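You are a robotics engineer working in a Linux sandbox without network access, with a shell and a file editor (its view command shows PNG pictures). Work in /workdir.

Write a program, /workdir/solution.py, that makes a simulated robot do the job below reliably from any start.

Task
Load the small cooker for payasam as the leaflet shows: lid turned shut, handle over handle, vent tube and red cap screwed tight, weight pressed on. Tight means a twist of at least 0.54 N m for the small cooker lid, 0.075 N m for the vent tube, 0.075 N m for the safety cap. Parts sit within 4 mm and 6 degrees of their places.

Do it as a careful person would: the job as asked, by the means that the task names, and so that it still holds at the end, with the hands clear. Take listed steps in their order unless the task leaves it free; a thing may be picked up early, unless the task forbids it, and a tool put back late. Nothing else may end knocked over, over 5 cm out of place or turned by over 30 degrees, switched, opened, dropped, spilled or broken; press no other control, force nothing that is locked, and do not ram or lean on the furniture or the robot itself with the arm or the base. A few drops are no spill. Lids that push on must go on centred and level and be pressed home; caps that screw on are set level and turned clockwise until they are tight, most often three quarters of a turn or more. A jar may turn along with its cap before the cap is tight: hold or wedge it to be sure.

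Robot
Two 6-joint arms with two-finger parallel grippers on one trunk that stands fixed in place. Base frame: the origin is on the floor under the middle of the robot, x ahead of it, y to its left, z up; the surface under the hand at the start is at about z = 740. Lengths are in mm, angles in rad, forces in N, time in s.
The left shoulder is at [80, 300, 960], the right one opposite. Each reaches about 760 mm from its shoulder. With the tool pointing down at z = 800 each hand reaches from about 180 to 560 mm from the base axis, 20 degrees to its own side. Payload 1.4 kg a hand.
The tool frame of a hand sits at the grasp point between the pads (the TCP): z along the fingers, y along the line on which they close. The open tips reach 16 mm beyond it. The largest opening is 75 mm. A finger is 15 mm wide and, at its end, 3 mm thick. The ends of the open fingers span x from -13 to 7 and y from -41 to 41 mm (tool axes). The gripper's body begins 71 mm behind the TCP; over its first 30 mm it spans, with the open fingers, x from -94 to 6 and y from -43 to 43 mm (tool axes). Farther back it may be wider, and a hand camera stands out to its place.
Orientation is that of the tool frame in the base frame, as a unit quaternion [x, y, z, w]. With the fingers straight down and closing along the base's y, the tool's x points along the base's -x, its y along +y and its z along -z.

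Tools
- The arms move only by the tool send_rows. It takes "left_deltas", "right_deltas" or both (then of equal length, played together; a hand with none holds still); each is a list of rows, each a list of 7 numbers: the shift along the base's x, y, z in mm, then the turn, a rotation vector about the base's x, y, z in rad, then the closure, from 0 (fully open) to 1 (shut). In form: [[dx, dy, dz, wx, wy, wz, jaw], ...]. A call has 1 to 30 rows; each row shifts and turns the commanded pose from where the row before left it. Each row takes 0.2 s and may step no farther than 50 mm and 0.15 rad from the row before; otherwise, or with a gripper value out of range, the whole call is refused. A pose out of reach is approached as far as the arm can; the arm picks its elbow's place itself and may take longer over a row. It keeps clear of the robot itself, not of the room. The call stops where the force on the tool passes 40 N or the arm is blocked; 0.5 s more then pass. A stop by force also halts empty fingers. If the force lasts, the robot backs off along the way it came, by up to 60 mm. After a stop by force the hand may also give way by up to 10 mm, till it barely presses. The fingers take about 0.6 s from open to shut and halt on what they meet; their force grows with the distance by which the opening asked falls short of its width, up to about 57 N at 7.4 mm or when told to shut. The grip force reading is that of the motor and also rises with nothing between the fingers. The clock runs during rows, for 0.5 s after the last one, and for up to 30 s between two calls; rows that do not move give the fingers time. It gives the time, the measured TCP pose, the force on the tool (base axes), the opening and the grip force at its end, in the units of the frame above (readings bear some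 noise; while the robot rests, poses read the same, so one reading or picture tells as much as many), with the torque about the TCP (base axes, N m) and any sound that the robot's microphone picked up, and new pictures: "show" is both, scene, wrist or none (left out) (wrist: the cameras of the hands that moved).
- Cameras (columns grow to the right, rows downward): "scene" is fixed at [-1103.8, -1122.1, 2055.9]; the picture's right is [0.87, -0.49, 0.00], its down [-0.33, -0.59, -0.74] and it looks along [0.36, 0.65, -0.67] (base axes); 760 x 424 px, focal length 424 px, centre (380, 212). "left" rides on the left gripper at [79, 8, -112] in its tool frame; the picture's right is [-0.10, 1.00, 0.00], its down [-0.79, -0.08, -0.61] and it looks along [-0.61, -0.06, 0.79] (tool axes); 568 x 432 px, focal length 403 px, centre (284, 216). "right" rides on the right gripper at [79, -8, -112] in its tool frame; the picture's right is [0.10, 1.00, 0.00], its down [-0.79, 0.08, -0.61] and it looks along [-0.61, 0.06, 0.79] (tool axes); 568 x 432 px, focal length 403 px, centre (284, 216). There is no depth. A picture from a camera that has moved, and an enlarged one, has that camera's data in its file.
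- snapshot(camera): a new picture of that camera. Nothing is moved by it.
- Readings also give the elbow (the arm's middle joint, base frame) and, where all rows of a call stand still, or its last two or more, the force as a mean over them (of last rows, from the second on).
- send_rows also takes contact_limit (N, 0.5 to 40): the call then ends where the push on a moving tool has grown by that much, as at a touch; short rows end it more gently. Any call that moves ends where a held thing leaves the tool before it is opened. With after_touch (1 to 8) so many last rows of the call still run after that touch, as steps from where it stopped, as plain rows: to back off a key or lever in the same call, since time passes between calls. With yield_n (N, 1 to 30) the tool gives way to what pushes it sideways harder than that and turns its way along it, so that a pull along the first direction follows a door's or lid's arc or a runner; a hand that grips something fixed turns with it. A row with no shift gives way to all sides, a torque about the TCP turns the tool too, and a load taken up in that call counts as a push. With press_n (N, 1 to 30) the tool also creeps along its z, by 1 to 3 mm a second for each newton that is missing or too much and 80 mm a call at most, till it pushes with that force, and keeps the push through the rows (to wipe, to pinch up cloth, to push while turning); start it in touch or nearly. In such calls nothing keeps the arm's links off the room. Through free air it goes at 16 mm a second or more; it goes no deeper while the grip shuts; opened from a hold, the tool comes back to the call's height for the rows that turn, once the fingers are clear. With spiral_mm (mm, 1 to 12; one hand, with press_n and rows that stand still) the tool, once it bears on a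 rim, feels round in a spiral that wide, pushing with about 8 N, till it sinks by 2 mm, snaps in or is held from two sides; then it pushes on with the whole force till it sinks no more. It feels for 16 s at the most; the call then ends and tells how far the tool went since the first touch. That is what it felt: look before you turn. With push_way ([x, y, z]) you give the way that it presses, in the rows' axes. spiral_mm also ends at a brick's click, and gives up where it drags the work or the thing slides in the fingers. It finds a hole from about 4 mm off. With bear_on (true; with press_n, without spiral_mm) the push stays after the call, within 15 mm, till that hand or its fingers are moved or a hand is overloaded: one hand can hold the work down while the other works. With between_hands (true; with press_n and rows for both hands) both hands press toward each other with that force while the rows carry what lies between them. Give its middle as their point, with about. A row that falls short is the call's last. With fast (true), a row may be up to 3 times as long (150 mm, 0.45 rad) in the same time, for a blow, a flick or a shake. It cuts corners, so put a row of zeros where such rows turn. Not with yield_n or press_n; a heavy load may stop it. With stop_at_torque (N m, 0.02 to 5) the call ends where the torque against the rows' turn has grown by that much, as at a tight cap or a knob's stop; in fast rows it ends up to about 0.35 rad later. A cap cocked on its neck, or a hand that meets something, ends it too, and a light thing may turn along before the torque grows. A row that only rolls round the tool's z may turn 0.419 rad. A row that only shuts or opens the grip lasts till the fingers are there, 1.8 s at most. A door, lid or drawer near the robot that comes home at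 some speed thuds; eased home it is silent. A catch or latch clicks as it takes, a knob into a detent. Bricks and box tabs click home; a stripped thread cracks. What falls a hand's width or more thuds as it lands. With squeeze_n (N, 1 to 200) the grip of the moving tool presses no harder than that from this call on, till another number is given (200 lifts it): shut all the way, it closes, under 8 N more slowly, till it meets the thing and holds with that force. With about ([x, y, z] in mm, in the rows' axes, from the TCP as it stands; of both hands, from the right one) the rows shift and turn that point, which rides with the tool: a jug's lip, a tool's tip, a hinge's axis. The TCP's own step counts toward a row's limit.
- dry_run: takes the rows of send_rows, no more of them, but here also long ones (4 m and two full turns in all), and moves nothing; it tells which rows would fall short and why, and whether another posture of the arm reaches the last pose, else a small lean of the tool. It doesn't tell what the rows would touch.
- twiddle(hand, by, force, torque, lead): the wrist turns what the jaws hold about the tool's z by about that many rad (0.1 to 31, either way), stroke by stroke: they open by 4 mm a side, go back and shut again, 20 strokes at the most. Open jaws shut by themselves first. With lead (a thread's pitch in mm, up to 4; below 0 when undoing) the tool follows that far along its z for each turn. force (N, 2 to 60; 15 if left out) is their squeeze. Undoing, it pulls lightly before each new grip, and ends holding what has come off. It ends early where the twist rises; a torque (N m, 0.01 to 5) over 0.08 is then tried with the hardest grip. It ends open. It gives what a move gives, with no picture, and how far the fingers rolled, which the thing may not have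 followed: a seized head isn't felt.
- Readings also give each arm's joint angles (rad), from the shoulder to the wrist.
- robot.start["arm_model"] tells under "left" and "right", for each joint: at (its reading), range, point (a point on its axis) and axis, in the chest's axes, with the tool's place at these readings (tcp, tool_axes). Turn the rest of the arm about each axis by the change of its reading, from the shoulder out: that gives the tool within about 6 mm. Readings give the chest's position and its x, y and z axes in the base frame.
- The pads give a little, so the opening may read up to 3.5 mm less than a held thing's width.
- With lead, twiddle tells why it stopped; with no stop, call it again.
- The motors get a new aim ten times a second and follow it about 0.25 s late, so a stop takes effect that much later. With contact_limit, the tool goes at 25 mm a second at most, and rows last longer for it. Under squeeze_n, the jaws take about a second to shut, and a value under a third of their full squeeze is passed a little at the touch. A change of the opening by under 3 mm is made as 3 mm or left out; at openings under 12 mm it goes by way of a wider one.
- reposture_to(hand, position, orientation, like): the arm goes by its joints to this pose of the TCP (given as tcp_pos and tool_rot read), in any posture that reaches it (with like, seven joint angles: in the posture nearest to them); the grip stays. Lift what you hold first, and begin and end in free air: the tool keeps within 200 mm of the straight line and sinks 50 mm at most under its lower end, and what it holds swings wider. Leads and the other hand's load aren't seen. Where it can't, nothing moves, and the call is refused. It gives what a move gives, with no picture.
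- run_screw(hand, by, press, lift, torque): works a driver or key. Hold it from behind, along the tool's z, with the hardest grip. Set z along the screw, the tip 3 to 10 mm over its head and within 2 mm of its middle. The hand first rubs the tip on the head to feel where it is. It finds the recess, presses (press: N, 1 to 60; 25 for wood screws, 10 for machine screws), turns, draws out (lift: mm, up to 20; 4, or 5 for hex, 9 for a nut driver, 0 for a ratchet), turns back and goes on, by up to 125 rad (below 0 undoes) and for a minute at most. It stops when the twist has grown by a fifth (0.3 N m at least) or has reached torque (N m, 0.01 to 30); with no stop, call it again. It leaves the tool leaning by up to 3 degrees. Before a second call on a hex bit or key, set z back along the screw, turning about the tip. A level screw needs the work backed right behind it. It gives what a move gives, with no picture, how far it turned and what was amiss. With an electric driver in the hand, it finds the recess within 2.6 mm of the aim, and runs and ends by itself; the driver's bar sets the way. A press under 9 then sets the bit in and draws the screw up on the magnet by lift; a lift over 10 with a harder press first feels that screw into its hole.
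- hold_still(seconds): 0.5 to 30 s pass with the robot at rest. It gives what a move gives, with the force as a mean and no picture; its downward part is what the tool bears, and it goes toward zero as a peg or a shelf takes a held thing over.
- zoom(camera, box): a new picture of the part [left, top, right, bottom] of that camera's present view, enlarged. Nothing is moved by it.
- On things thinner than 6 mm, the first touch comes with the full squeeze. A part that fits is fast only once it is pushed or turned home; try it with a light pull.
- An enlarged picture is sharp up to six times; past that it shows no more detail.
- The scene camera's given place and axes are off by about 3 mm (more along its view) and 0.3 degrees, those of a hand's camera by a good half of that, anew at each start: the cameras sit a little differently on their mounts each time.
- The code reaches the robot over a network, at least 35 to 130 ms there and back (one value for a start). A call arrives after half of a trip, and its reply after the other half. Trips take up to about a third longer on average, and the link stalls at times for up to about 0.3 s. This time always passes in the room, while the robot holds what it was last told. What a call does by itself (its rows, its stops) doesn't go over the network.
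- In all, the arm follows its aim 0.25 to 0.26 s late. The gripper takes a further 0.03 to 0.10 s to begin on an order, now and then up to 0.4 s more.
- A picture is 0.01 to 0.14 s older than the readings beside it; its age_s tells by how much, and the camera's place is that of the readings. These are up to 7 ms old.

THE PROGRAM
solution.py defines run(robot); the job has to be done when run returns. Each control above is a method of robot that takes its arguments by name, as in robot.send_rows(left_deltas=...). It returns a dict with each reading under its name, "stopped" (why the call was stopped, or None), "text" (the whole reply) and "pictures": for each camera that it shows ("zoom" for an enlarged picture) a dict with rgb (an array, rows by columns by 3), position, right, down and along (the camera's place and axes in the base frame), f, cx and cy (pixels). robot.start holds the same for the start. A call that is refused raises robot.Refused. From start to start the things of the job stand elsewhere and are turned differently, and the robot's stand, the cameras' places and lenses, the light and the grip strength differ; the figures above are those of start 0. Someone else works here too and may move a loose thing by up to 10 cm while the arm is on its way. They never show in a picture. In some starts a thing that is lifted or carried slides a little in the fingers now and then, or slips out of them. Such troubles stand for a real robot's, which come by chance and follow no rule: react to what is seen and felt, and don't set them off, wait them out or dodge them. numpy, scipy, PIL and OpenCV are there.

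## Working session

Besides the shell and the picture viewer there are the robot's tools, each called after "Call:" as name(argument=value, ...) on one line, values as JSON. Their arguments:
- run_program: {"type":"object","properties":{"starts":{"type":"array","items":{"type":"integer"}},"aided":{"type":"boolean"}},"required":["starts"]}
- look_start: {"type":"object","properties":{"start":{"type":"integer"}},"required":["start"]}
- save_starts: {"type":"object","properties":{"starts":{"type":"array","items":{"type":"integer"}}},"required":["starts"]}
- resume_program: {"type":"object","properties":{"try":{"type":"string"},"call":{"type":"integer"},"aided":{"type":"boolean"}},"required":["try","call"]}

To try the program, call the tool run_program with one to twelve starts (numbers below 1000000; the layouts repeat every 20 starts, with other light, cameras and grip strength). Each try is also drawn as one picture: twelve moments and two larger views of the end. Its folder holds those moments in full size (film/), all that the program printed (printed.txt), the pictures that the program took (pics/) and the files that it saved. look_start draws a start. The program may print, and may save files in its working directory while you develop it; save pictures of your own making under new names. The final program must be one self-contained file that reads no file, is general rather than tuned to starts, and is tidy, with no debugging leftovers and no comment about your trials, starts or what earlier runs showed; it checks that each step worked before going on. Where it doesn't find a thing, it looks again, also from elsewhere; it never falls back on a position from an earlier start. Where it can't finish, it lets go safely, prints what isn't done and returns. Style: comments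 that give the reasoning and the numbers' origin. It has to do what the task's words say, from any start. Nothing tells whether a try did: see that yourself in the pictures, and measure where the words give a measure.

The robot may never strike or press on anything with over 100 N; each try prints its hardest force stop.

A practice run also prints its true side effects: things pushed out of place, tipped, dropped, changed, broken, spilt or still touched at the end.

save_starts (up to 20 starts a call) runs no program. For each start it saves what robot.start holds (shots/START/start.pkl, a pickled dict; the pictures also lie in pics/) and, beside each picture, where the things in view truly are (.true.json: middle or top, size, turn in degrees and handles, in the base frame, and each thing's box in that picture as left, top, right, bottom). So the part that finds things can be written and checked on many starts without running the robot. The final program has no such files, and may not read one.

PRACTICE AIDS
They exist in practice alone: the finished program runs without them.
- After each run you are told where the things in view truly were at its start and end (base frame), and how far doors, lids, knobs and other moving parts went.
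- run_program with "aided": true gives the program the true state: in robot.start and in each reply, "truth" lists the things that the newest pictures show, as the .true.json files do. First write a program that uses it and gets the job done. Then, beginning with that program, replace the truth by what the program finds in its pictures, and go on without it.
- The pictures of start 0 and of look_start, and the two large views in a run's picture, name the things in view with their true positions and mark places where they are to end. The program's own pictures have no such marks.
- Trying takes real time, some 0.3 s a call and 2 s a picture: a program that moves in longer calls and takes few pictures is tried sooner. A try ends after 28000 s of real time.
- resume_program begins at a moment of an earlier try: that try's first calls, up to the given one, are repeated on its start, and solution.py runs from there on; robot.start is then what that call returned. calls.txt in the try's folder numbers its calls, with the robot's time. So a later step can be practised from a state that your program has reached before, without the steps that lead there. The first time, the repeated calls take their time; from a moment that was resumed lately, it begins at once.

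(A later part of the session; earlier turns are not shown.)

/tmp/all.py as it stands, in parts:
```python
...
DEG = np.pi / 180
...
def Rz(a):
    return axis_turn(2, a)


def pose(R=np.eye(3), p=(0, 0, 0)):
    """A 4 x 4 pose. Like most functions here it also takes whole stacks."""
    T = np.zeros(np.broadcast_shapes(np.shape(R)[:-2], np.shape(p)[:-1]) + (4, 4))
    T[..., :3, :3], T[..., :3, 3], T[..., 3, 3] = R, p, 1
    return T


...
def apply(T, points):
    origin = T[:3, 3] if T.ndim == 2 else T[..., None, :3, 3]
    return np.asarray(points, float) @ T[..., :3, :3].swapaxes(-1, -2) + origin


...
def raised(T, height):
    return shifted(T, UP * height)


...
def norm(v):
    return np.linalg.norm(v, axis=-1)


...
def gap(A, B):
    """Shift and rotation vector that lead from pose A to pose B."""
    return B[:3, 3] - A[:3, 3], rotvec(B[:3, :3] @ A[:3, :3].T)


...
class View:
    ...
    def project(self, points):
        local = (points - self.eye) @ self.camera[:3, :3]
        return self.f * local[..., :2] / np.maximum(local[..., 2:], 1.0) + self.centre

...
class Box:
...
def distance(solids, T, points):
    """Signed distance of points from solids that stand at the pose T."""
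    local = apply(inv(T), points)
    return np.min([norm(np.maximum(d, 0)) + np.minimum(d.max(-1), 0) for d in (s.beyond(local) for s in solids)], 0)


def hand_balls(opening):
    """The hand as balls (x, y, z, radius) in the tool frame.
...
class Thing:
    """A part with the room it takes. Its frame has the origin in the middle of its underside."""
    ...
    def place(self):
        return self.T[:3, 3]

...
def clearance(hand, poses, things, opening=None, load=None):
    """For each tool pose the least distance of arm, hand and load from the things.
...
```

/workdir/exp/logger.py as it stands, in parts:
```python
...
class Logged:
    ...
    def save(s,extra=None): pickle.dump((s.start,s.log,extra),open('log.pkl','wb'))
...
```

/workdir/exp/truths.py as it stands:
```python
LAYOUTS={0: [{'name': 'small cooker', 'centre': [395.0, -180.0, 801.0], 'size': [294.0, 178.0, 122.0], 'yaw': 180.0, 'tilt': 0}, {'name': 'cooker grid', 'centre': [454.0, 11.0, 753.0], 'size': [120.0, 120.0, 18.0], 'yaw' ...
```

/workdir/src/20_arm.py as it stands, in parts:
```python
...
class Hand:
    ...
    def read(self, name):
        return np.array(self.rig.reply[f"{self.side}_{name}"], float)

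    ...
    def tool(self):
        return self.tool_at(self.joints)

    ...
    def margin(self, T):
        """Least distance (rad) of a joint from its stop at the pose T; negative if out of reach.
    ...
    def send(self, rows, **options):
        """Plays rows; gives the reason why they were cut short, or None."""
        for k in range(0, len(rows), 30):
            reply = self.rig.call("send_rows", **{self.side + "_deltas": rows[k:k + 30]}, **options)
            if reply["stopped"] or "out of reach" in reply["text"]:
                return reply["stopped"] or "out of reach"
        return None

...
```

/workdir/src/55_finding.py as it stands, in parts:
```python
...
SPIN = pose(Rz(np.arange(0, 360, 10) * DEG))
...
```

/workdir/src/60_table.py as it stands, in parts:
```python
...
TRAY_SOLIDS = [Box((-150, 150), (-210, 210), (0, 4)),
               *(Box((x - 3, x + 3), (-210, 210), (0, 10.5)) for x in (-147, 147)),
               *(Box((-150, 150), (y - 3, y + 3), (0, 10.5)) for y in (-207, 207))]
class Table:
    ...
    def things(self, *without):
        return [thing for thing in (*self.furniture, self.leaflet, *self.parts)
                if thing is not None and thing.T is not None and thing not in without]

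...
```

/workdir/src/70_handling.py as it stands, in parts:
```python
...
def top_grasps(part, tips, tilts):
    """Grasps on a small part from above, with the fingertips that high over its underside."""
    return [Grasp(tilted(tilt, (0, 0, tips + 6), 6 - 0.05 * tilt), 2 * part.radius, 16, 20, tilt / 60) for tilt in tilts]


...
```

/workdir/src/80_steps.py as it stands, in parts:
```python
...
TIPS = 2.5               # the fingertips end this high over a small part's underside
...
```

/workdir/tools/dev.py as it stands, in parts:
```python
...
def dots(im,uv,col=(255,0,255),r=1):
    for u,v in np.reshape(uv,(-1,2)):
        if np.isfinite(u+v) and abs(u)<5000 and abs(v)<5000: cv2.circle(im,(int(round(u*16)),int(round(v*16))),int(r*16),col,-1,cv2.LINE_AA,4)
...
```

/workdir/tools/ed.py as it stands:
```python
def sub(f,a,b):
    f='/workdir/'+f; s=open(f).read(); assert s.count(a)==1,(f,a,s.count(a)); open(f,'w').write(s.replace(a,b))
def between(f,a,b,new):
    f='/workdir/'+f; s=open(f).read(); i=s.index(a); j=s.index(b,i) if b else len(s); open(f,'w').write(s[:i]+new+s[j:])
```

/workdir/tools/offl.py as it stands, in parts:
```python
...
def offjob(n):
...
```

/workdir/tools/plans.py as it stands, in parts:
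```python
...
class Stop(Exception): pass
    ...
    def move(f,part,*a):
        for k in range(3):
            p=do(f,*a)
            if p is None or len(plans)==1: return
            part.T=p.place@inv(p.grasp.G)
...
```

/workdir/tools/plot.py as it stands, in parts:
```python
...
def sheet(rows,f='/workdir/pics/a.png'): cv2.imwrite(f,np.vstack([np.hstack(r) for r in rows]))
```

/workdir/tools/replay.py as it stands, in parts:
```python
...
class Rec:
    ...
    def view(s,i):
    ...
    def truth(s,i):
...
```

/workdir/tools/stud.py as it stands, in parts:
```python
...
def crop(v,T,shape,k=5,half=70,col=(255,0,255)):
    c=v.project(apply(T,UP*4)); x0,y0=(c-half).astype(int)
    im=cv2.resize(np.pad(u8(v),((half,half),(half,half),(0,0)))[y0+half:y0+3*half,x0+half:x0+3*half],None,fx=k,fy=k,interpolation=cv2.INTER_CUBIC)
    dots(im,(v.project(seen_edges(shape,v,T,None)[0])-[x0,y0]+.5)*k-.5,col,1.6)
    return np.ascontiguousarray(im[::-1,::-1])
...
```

```bash
cd /workdir && cat > /tmp/d1.py <<'EOF'
import sys; sys.path.insert(0,'/workdir/tools')
from replay import *
r=Rec('038_start0'); tr=r.truth(31)
for k in ('trayR','vent tube'): print(k,tr[k]['centre'],tr[k]['yaw'])
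T=Thing('tray',TRAY_SOLIDS,pose(Rz(tr['trayR']['yaw']*DEG+np.pi/2),[*tr['trayR']['centre'][:2],740]))
s=pickle.loads(next(iter(r.extra['cp'].values()))[1]); print(s['trays'][1])
ims=[]
for i in (27,49):
    v=r.view(i); im=cv2.resize(u8(v),None,fx=2,fy=2,interpolation=cv2.INTER_CUBIC)
    x,y,yaw=s['trays'][1]; Tt=pose(Rz(yaw),(x,y,740))
    for xx,z,c in ((144,10.5,(255,0,255)),(150,10.5,(0,255,255)),(144,4,(255,255,0))):
        dots(im,(v.project(apply(Tt,[[xx,yy,z] for yy in range(-200,200,3)]))+.5)*2-.5,c,1.3)
    ims.append(np.ascontiguousarray(im[:680][::-1,::-1]))
sheet(ims,2,'a',.6,flip=False)
for i in (31,51,81):
    r.rig.reply=r.log[i-1][2]; h=r.rig.right; P=apply(h.tool,hand_balls(h.width)[:,:3]); L=apply(inv(T.T),P); d=distance(T.solids,T.T,P); k=d.argmin()
    print(i,h.width,'nearest',d[k].round(1),L[k].round(1),hand_balls(h.width)[k],h.force,h.read('ft_torque'))
EOF
python3 /tmp/d1.py
```

```text
trayR [385.0, -505.0, 746.0] -90.0
vent tube [561.0, -339.0, 750.0] 65.0
[ 386.41 -507.77   -0.  ]
31 40.3 nearest 0.8 [150.8 165.2  10.7] [  5.   -23.15  16.4    0.  ] [ 0.7  1.7 12.5] [ 0.06  0.31 -0.1 ]
51 34.9 nearest 15.7 [158.2 167.9  23.9] [-3.   20.45 16.4   0.  ] [-5.4  0.3  5.2] [ 0.44 -0.44  0.23]
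81 42.0 nearest 1.2 [151.1 165.2  10.9] [  5.  -24.   16.4   0. ] [ 2.6  3.5 10.9] [ 0.03  0.31 -0.08]
```

View /workdir/pics/a.png

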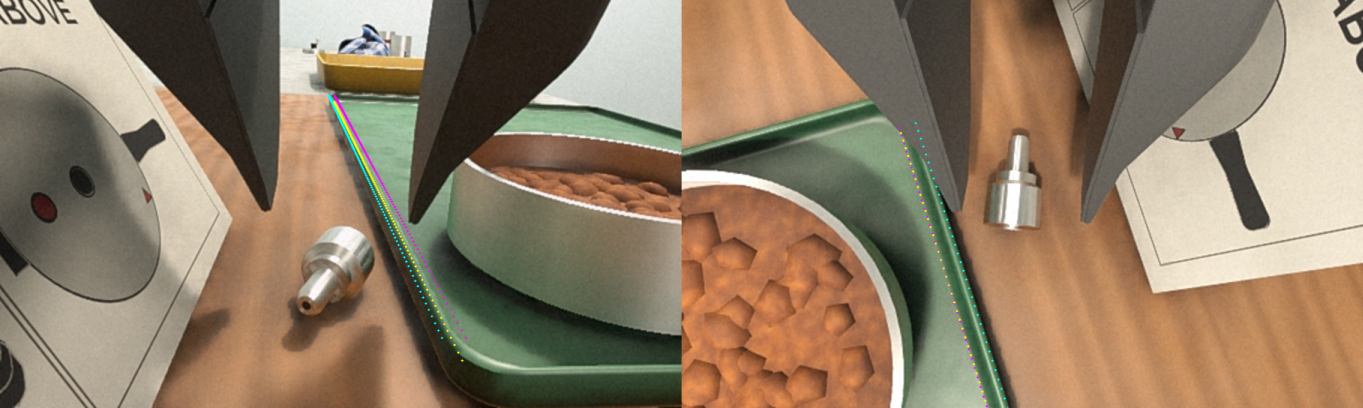

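```bash
cd /workdir && grep -E "^(46|47|48|49|51|52) " runs/038_start0/log.txt | sed 's/send_rows//' | cut -c1-260; python3 - <<'EOF'
import sys; sys.path.insert(0,'/workdir/tools')
from replay import *
r=Rec('038_start0')
for i in (46,47,48,51):
    print(i,np.sum(r.log[i-1][1]['right_deltas'],0)[:6], r.log[i-1][2]['right_joint angles'])
EOF
```

```text
46 t508.6  right {'right_deltas': 4} p[558.4, -337.6, 794.2] F[-3.6, -0.8, 0.3] M[0.02, 0.01, 0.0] w35.1 g0.0  
47 t509.6  right {'right_deltas': 2} p[558.0, -336.7, 789.6] F[4.0, 0.3, -1.1] M[0.01, 0.02, 0.04] w35.1 g0.0  
48 t510.5  right {'right_deltas': 2} p[559.2, -337.1, 793.6] F[2.0, 0.1, -1.3] M[0.02, 0.01, -0.05] w35.1 g0.1  
49 t511.3  right {'right_deltas': 1, 'show': 'wrist'} p[559.3, -337.1, 793.6] F[1.5, -0.5, -1.1] M[0.03, 0.01, 0.01] w35.1 g0.0  
51 t513.3  right {'right_deltas': 5, 'contact_limit': 10} p[560.6, -336.1, 788.1] F[-5.4, 0.3, 5.2] M[0.44, -0.44, 0.23] w34.9 g0.1  
52 t514.3  right {'right_deltas': 2} p[561.9, -336.5, 797.4] F[-0.8, 0.1, -0.8] M[-0.02, -0.02, -0.02] w35.1 g0.1  
46 [ -3.08  -0.51 -23.95  -0.01   0.01  -0.01] [0.143, 1.346, 0.0, 0.553, 1.325, 2.042, -0.991]
47 [ 1.02  0.79 -0.65 -0.   -0.01  0.  ] [0.147, 1.337, 0.0, 0.59, 1.293, 2.046, -0.99]
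48 [ 1.42 -0.11  3.95  0.   -0.01 -0.  ] [0.145, 1.318, 0.0, 0.609, 1.279, 2.046, -0.991]
51 [  1.13   1.69 -13.4    0.     0.     0.  ] [0.147, 1.347, 0.0, 0.571, 1.29, 2.046, -0.988]
```

```bash
cd /workdir && cat > /tmp/e4.py <<'EOF'
import sys; sys.path.insert(0,'/workdir/tools')
from ed import *
between('src/60_table.py','TRAY_SOLIDS = ','class Table','''# The rims are given 2 mm more than they measure, for what the trays' places may be off.
TRAY_SOLIDS = [Box((-150, 150), (-210, 210), (0, 4)),
               *(Box((x - 5, x + 5), (-210, 210), (0, 12)) for x in (-147, 147)),
               *(Box((-150, 150), (y - 5, y + 5), (0, 12)) for y in (-207, 207))]


''')
between('src/70_handling.py','''    Their friction can pass''','''    return norm(gap(hand.tool, goal)[0])''','''    Their friction can hold the tool up, or pass for a touch of 10 N, so a stage that fails gets a firmer try.
    """
    for height, step in (22, 8), (10, 4), (4, 3), (0, 2):
        stage = raised(goal, height)
        if hand.tool[2, 3] > stage[2, 3] + 3 or height == 0:
            if all(hand.move(stage, step, contact_limit=limit) or hand.tool[2, 3] > stage[2, 3] + 4 for limit in (10, 18)):
                break
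''')
EOF
python3 /tmp/e4.py; cat tools/plans.py | head -50; export OMP_NUM_THREADS=1; (python3 tools/plans.py 0 1 2 3 4 5 6 7 8 9 > /tmp/p1.txt 2>&1 &); python3 tools/plans.py 10 11 12 13 14 15 16 17 18 19 > /tmp/p2.txt 2>&1; sleep 20; cat /tmp/p1.txt /tmp/p2.txt | cut -c1-220
```

```text
import sys; sys.path.insert(0,'/workdir/tools')
from offl import *
class Stop(Exception): pass
def check(n):
    J=offjob(n); t=J.table; H=J.handler; out=[]
    if any(p.T is None for p in t.parts): out.append('missing:'+','.join(p.name for p in t.parts if p.T is None))
    t.put(J.cooker,pose(Rz(HANDLE_WAY),J.station())); out.append(str(J.cooker.place[:2].round()))
    plans=[]; P=Handler.plan
    def plan(*a,**k):
        p=P(H,*a,**k); plans.append(p); return p
    H.plan=plan
    def stop(*a,**k): raise Stop
    H.fetch=stop; t.park=stop; t.locate=lambda p:None; J.draw_near=lambda:None
    def do(f,*a):
        plans.clear()
        try: f(*a)
        except Stop: pass
        except Trouble as e: out.append('TROUBLE'); return None
        p=plans[-1]; out.append('-'*(len(plans)-1)+f'{p.hand.side[0]}{p.good:.1f}'); return p
    def move(f,part,*a):
        for k in range(3):
            p=do(f,*a)
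            if p is None or len(plans)==1: return
            part.T=p.place@inv(p.grasp.G)
    for part in J.layers:
        move(J.put_in,part,part); part.T=pose(p=J.aim(part)); 
        if n<0: out.append('('); do(J.nudge,part); out.append(')')
        t.loaded.append(part)
    out.append('| lid'); move(J.put_lid_on,J.lid); J.lid.T=J.lid_seat(ARROW); t.loaded.append(J.lid); do(J.swing_lid); J.lid.T=J.lid_seat(6*DEG); do(J.tighten_lid); J.lid.T=J.lid_seat(0)
    for part in(J.vent,J.cap,J.weight):
        out.append('| '+part.name[0]+str([max(len(J.sweep(h,part,g))*5 for h in J.rig.hands) for g in top_grasps(part,TIPS,(0,10,20))]))
        if part.T is None: continue
        for k in range(3):
            if part.T[2,2]>0.9: break
            p=do(H.stand_up,part,POSTS[part.name].waist)
            if p is None: break
            part.T=p.place@inv(p.grasp.G)
            if part.T[2,2]>0.9: part.T=pose(p=[*part.place[:2],t.floor(part.place)])
        if part.T[2,2]>0.9:
            for k in range(2):
                p=do(J.slip_on,part)
                if p is None or len(plans)==1: break
                part.T=p.place@inv(p.grasp.G)
        part.T=pose(p=J.seat(part)); t.loaded.append(part); t.put(J.cooker,J.cooker.T@pose(Rz(-0.4)))
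    print(n,' '.join(out),flush=True)
for n in map(int,sys.argv[1:]): check(n)
0 [ 338. -140.] r1.9 r2.4 r2.2 r3.0 r1.5 | lid l2.5 r3.0 r-0.7 | v[245, 235, 215] ----------r1.4 r1.8 r2.4 | r[245, 235, 215] r2.3 | w[245, 235, 215] r0.9 r2.7
1 [ 413. -150.] r1.1 r2.4 r2.2 r3.0 r1.5 | lid l2.2 r3.0 r-0.8 | v[235, 235, 215] r-0.1 r2.3 | r[235, 235, 210] r2.2 | w[235, 235, 205] r2.1 r2.5
2 [ 338. -110.] l1.9 r2.4 r2.2 r3.0 r1.5 | lid l2.7 r3.0 r-0.7 | v[245, 235, 215] ----------r1.3 r1.8 r2.4 | r[245, 235, 215] r2.3 | w[245, 235, 215] r2.6 r2.6
3 [338. -70.] l1.9 r2.4 r2.2 l3.0 r1.5 | lid l2.7 l3.0 r-1.0 | v[245, 235, 215] r0.5 r2.4 | r[245, 235, 215] r2.3 | w[245, 235, 210] r2.6 r2.6
4 [ 381. -132.] r1.6 r2.4 r2.2 r3.0 r1.5 | lid l2.4 r3.0 r-0.8 | v[245, 235, 215] r0.4 r2.4 | r[245, 235, 215] r2.3 | w[245, 235, 210] r2.6 r2.6
5 [337. -95.] l1.9 r2.4 r2.2 r3.0 r1.5 | lid l2.7 l3.0 r-0.8 | v[245, 235, 215] r1.7 r2.4 | r[245, 235, 215] r2.3 | w[245, 235, 215] r2.5 r2.6
6 [ 338. -159.] r1.9 r2.4 r2.2 r3.0 r1.5 | lid l2.1 r3.0 r-0.7 | v[245, 235, 215] r1.0 r2.4 | r[245, 235, 215] r2.3 | w[245, 235, 215] r0.9 r2.7
7 [384. -75.] l1.9 r2.4 r2.2 l2.9 r1.5 | lid l2.7 l3.0 r-1.1 | v[235, 235, 210] ----------r1.3 r1.8 r2.3 | r[235, 235, 210] r2.2 | w[235, 225, 200] r1.5 r2.5
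8 [ 383. -102.] l1.8 r2.4 r2.2 r2.9 r1.5 | lid l2.5 r3.0 r-0.9 | v[235, 235, 215] ----------r-0.4 r1.5 r2.3 | r[235, 235, 215] r2.3 | w[235, 235, 205] r1.4 r2.5
9 missing:red cap [ 337. -136.] r1.9 r2.4 r2.2 r3.0 r1.5 | lid l2.5 r3.0 r-0.7 | v[245, 235, 215] r1.8 r2.4 | r[245, 235, 215] | w[245, 235, 215] r1.5 r2.7
10 [ 337. -144.] r1.9 r2.4 r2.2 r3.0 r1.5 | lid l2.4 r3.0 r-0.7 | v[245, 235, 215] ----------r0.3 r1.8 r2.4 | r[245, 235, 215] r2.3 | w[245, 235, 215] r2.2 r2.7
11 [ 379. -108.] l1.8 r2.4 r2.2 r2.9 r1.5 | lid l2.5 r3.0 r-0.9 | v[245, 235, 215] r1.5 r2.4 | r[245, 235, 215] r2.3 | w[245, 235, 210] r2.2 r2.5
12 [340.  -4.] l1.9 r2.4 r2.2 l3.0 r1.5 | lid l2.7 l3.0 l-1.4 | v[235, 235, 210] ----------r1.4 r1.8 r2.2 | r[235, 235, 210] r2.2 | w[235, 215, 200] r2.2 r2.5
13 missing:weight [339. -68.] l1.9 r2.4 r2.2 r3.0 r1.5 | lid l2.7 l3.0 r-1.0 | v[245, 235, 215] r1.6 r2.4 | r[245, 235, 215] r2.3 | w[245, 235, 210]
14 missing:vent tube [432.  -3.] l1.9 r2.4 r2.2 l2.9 r1.5 | lid l2.7 l3.0 l-1.3 | v[0, 0, 160] | r[0, 0, 140] r0.8 | w[0, 0, 140] r1.9 r2.3
15 [339. -66.] l1.9 r2.4 r2.2 r3.0 r1.5 | lid l2.7 l3.0 r-1.0 | v[245, 235, 215] ----------r1.3 r1.8 r2.4 | r[245, 235, 215] r2.3 | w[245, 235, 210] r2.2 r2.6
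16 [ 338. -106.] l1.9 r2.4 r2.2 r3.0 r1.5 | lid -l0.8 l2.7 r3.0 r-0.8 | v[245, 235, 215] r1.8 r2.4 | r[245, 235, 215] TROUBLE | w[245, 235, 215] r1.8 r2.6
17 [338. -79.] l1.9 r2.4 r2.2 r3.0 r1.5 | lid l2.7 l3.0 r-0.9 | v[245, 235, 215] ----------r1.0 r1.6 r2.4 | r[245, 235, 215] r2.3 | w[245, 235, 210] r2.4 r2.6
18 missing:vent tube [ 337. -131.] r1.9 r2.4 r2.2 r3.0 r1.5 | lid l2.6 r3.0 r-0.7 | v[245, 235, 215] | r[245, 235, 215] r2.3 | w[245, 235, 215] r1.7 r2.7
19 [336. -52.] l1.9 r2.4 r2.2 l3.0 r1.5 | lid l2.7 l3.0 r-1.1 | v[245, 235, 215] ----------r1.1 r1.7 r2.4 | r[245, 235, 215] r2.3 | w[245, 235, 210] r1.6 r2.5
```

```bash
cd /workdir && cat > /tmp/l16.py <<'EOF'
import sys; sys.path.insert(0,'/workdir/tools')
from offl import *
for n in (16,14):
    J=offjob(n); t=J.table; H=J.handler
    print(n,t.trays.round(2).tolist(),t.leaflet and t.leaflet.place.round(),[(p.name,p.place[:2].round().tolist()) for p in t.parts[:1]+t.parts[7:] if p.T is not None])
    for h in J.rig.hands:
        print(h.side,[(tl,int((h.margin(J.cap.T@SPIN@top_grasps(J.cap,TIPS,(tl,))[0].G)>.04).sum()),clearance(h,J.cap.T@SPIN@top_grasps(J.cap,TIPS,(tl,))[0].G,t.things(J.cap),36)[h.margin(J.cap.T@SPIN@top_grasps(J.cap,TIPS,(tl,))[0].G)>.04].max(initial=-99).round(1)) for tl in (0,15,30,42)])
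EOF
python3 /tmp/l16.py
```

```text
16 [[385.0, 195.0, 0.0], [398.0, -461.0, 0.02]] None [('cooker', [438.0, -131.0]), ('vent tube', [475.0, -415.0]), ('red cap', [221.0, -267.0]), ('weight', [270.0, -543.0])]
left [(0, 0, np.float64(-99.0)), (15, 0, np.float64(-99.0)), (30, 10, np.float64(-0.3)), (42, 12, np.float64(0.1))]
right [(0, 26, np.float64(0.5)), (15, 23, np.float64(0.5)), (30, 10, np.float64(0.5)), (42, 7, np.float64(0.1))]
14 [[536.0, 342.0, 0.03], [535.0, -305.0, 0.0]] None [('cooker', [582.0, 12.0]), ('red cap', [414.0, -367.0]), ('weight', [402.0, -288.0])]
left [(0, 0, np.float64(-99.0)), (15, 0, np.float64(-99.0)), (30, 0, np.float64(-99.0)), (42, 0, np.float64(-99.0))]
right [(0, 24, np.float64(2.0)), (15, 23, np.float64(1.5)), (30, 21, np.float64(1.4)), (42, 19, np.float64(1.4))]
```

Call:
look_start(start=16)

```text
time: 0.0
left_tcp_pos: [268.5, 54.1, 1009.9]
left_tool_rot: [0.003, 1.0, 0.0, 0.003]
left_contact_force: [-0.6, -0.7, -0.5]
left_ft_torque: [0.0, -0.02, 0.02]
left_gripper_width: 75.0
left_gripper_force: 0.0
left_joint angles: [0.773, 0.318, 0.0, 1.335, 1.485, 1.574, 0.768]
left_elbow: [133.1, 227.9, 1211.0]
right_tcp_pos: [294.4, -263.5, 1009.9]
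right_tool_rot: [-0.002, 1.0, 0.003, 0.001]
right_contact_force: [-0.5, -0.2, -0.1]
right_ft_torque: [0.0, 0.01, 0.02]
right_gripper_width: 75.0
right_gripper_force: 0.0
right_joint angles: [0.129, 0.035, 0.0, 1.67, 1.433, 1.567, 0.124]
right_elbow: [89.0, -296.1, 1224.0]
chest position: [-0.0, -0.1, 960.1]
chest axes: [[1.0, 0.0, 0.0], [0.0, 1.0, 0.0], [0.0, 0.0, 1.0]]
pictures: runs/042_start16/pics/000_scene.png, runs/042_start16/pics/000_right.png, runs/042_start16/pics/000_left.png
```

View /workdir/runs/042_start16/pics/000_right.png

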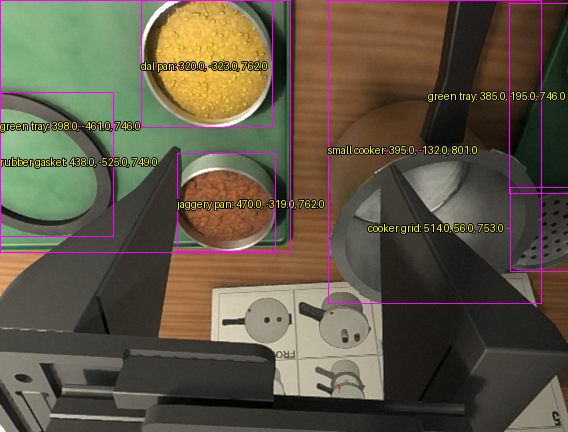

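```bash
cd /workdir && python3 - <<'EOF'
import sys; sys.path.insert(0,'/workdir/tools')
from offl import *
for n in range(20):
    print(n,[(x['name'][:4],[int(v) for v in x['centre']],x['tilt']) for x in LAYOUTS[n] if x['name'] in('safety cap','vent tube','whistle weight')])
EOF
python3 - <<'EOF'
from PIL import Image
im=Image.open('/workdir/runs/042_start16/pics/000_scene.png'); im.crop((330,110,560,290)).resize((920,720),Image.BICUBIC).save('/workdir/pics/a.png')
EOF
```

```text
0 [('vent', [561, -339, 750], 90), ('safe', [418, -455, 751], 0), ('whis', [222, -461, 752], 90)]
1 [('vent', [639, -457, 754], 90), ('safe', [424, -448, 751], 0), ('whis', [402, -534, 756], 90)]
2 [('vent', [616, -338, 750], 90), ('safe', [346, -500, 751], 0), ('whis', [373, -424, 756], 90)]
3 [('vent', [561, -349, 754], 90), ('safe', [485, -382, 751], 0), ('whis', [389, -383, 756], 90)]
4 [('vent', [718, -436, 750], 90), ('safe', [353, -445, 751], 0), ('whis', [421, -466, 756], 90)]
5 [('vent', [616, -420, 750], 90), ('safe', [319, -492, 751], 0), ('whis', [467, -426, 756], 90)]
6 [('vent', [567, -447, 754], 90), ('safe', [383, -451, 751], 0), ('whis', [271, -458, 752], 90)]
7 [('vent', [607, -403, 754], 90), ('safe', [515, -439, 751], 0), ('whis', [392, -513, 756], 90)]
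8 [('vent', [654, -491, 750], 90), ('safe', [372, -535, 751], 0), ('whis', [310, -331, 752], 90)]
9 [('vent', [647, -436, 750], 90), ('whis', [392, -481, 756], 90)]
10 [('vent', [607, -310, 750], 90), ('safe', [322, -577, 751], 0), ('whis', [361, -454, 756], 90)]
11 [('vent', [689, -374, 750], 90), ('safe', [480, -425, 751], 0), ('whis', [359, -506, 756], 90)]
12 [('vent', [468, -286, 754], 90), ('safe', [354, -249, 751], 0), ('whis', [240, -283, 756], 90)]
13 [('vent', [508, -378, 754], 90), ('safe', [304, -385, 751], 0)]
14 [('safe', [414, -367, 751], 0), ('whis', [419, -289, 756], 90)]
15 [('vent', [596, -363, 754], 74), ('safe', [399, -367, 751], 0), ('whis', [329, -443, 756], 90)]
16 [('vent', [471, -399, 754], 90), ('safe', [221, -267, 747], 0), ('whis', [281, -557, 756], 90)]
17 [('vent', [547, -496, 754], 90), ('safe', [471, -428, 751], 0), ('whis', [307, -461, 756], 90)]
18 [('safe', [355, -465, 751], 0), ('whis', [303, -470, 756], 90)]
19 [('vent', [609, -227, 750], 90), ('safe', [447, -339, 751], 0), ('whis', [316, -354, 756], 90)]
```

View /workdir/pics/a.png

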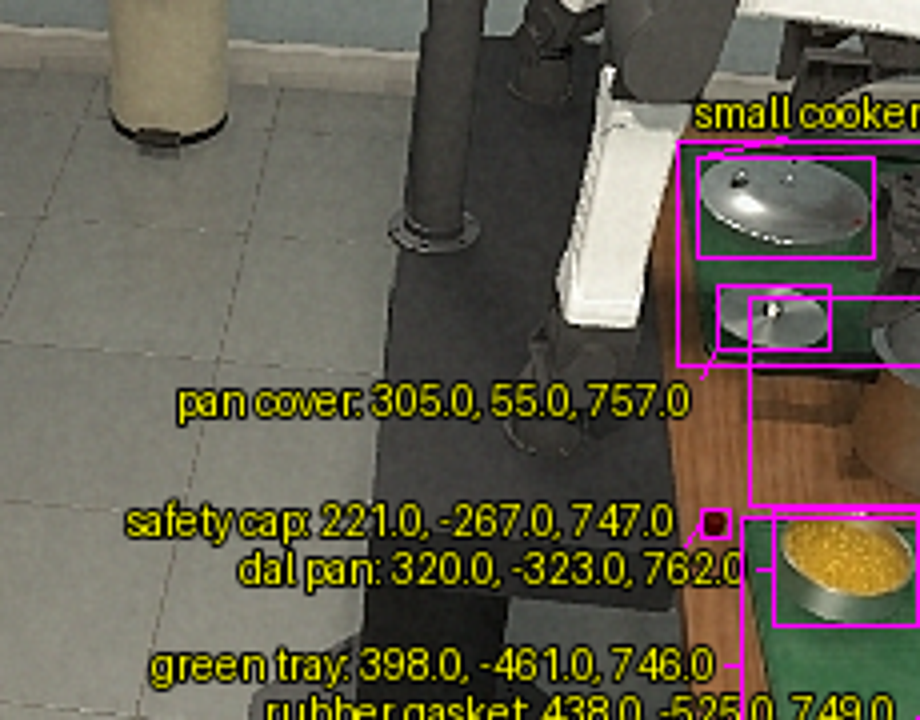

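```bash
cd /workdir && ls && wc -l src/*.py && cat mk.sh && cat exp/m3.py && cat exp/land.py | head -40 && ls runs | tail -5
```

```text
__pycache__
exp
last.sh
mk.sh
pics
runs
shots
solution.py
src
start0
tab.py
tools
   128 src/10_geom.py
   209 src/20_arm.py
   245 src/30_vision.py
   110 src/40_calib.py
   188 src/45_space.py
   145 src/50_parts.py
   194 src/55_finding.py
   247 src/60_table.py
   345 src/70_handling.py
   535 src/80_steps.py
    34 src/90_run.py
  2380 total
#!/bin/bash
cd /workdir; cat src/*.py exp/logger.py exp/trace.py "$@" > solution.py; python3 -m py_compile solution.py

wrapf(Hand,'sink',lambda r,h,d:say(' sink',d,round(r,1),h.force))
wrapf(Job,'see_lid',lambda r,s:say('see_lid',r,f'apart{wrap(s.lid.yaw-s.cooker.yaw)/DEG:.1f}',tell('lid'),tell('cooker')))
wrapf(Job,'tighten_lid',lambda r,s:say('tighten',r))
wrapf(Job,'twist',lambda r,s,h,p,a:say('twist',p.name,round(a/DEG),'M',r,tell(p.name)))
wrapf(Job,'on_post',lambda r,s,p,v:say('on_post',p.name,r,tell(p.name),tell('cooker')))
@traced
def run(R):
    J=begin(R)
    steps=[(p.name,J.load,p) for p in J.layers]+[('lid',J.close_lid),('vent tube',J.screw_on,J.vent),('red cap',J.screw_on,J.cap),('weight',J.press_on,J.weight)]
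    for name,*step in steps:
        if name in [p.name for p in J.table.loaded] or name in globals().get('SKIP',()): continue
        attempt(J,*step); checkpoint(name)
        if name==globals().get('UNTIL'): break
    J.table.park(*J.rig.hands)
wrapf(Job,'see_handles',lambda r,s,h:say('see_handles',f'lid{s.lid.yaw/DEG:.1f} apart{s.apart/DEG:.1f}',tell('lid'),tell('cooker')))
_rel=Handler.release
def _release(s,T):
    p=s.held.part; h=s.held.hand
    if p.name in LAYERS:
        h.look(); t=DEV['R'].truth[TN[p.name]]; H=h.tool@inv(s.held.G); c=DEV['J'].cooker.place
        DEV['rel']=(p.name,unit(H[:3,2]*[1,1,0]),angle_between(H[:3,2],UP)/DEG,t['tilt'],H[:3,3]-c,np.array(t['centre'])-H[:3,2]*t['size'][2]/2-tplace('cooker'),h.width,h.force[2])
    _rel(s,T)
Handler.release=_release
def landed(r,s,part,*a):
    if r and DEV.get('rel') and DEV['rel'][0]==part.name:
        n,d,te,tt,est,tru,w,f=DEV.pop('rel'); B=np.array([d,np.cross(UP,d),UP]); fin=tplace(n)-tplace('cooker')
        say('LAND',n,f'tilt{te:.0f}/{tt} w{w} f{f} est{(B@est).round(1)} true{(B@tru).round(1)} final{(B@fin).round(1)} t{DEV["R"].truth[TN[n]]["tilt"]} seen{(B@(part.place-s.cooker.place)).round(1)}')
wrapf(Job,'inspect',landed)
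039_start3
039_start5
040_start2
041_start2
042_start16
```

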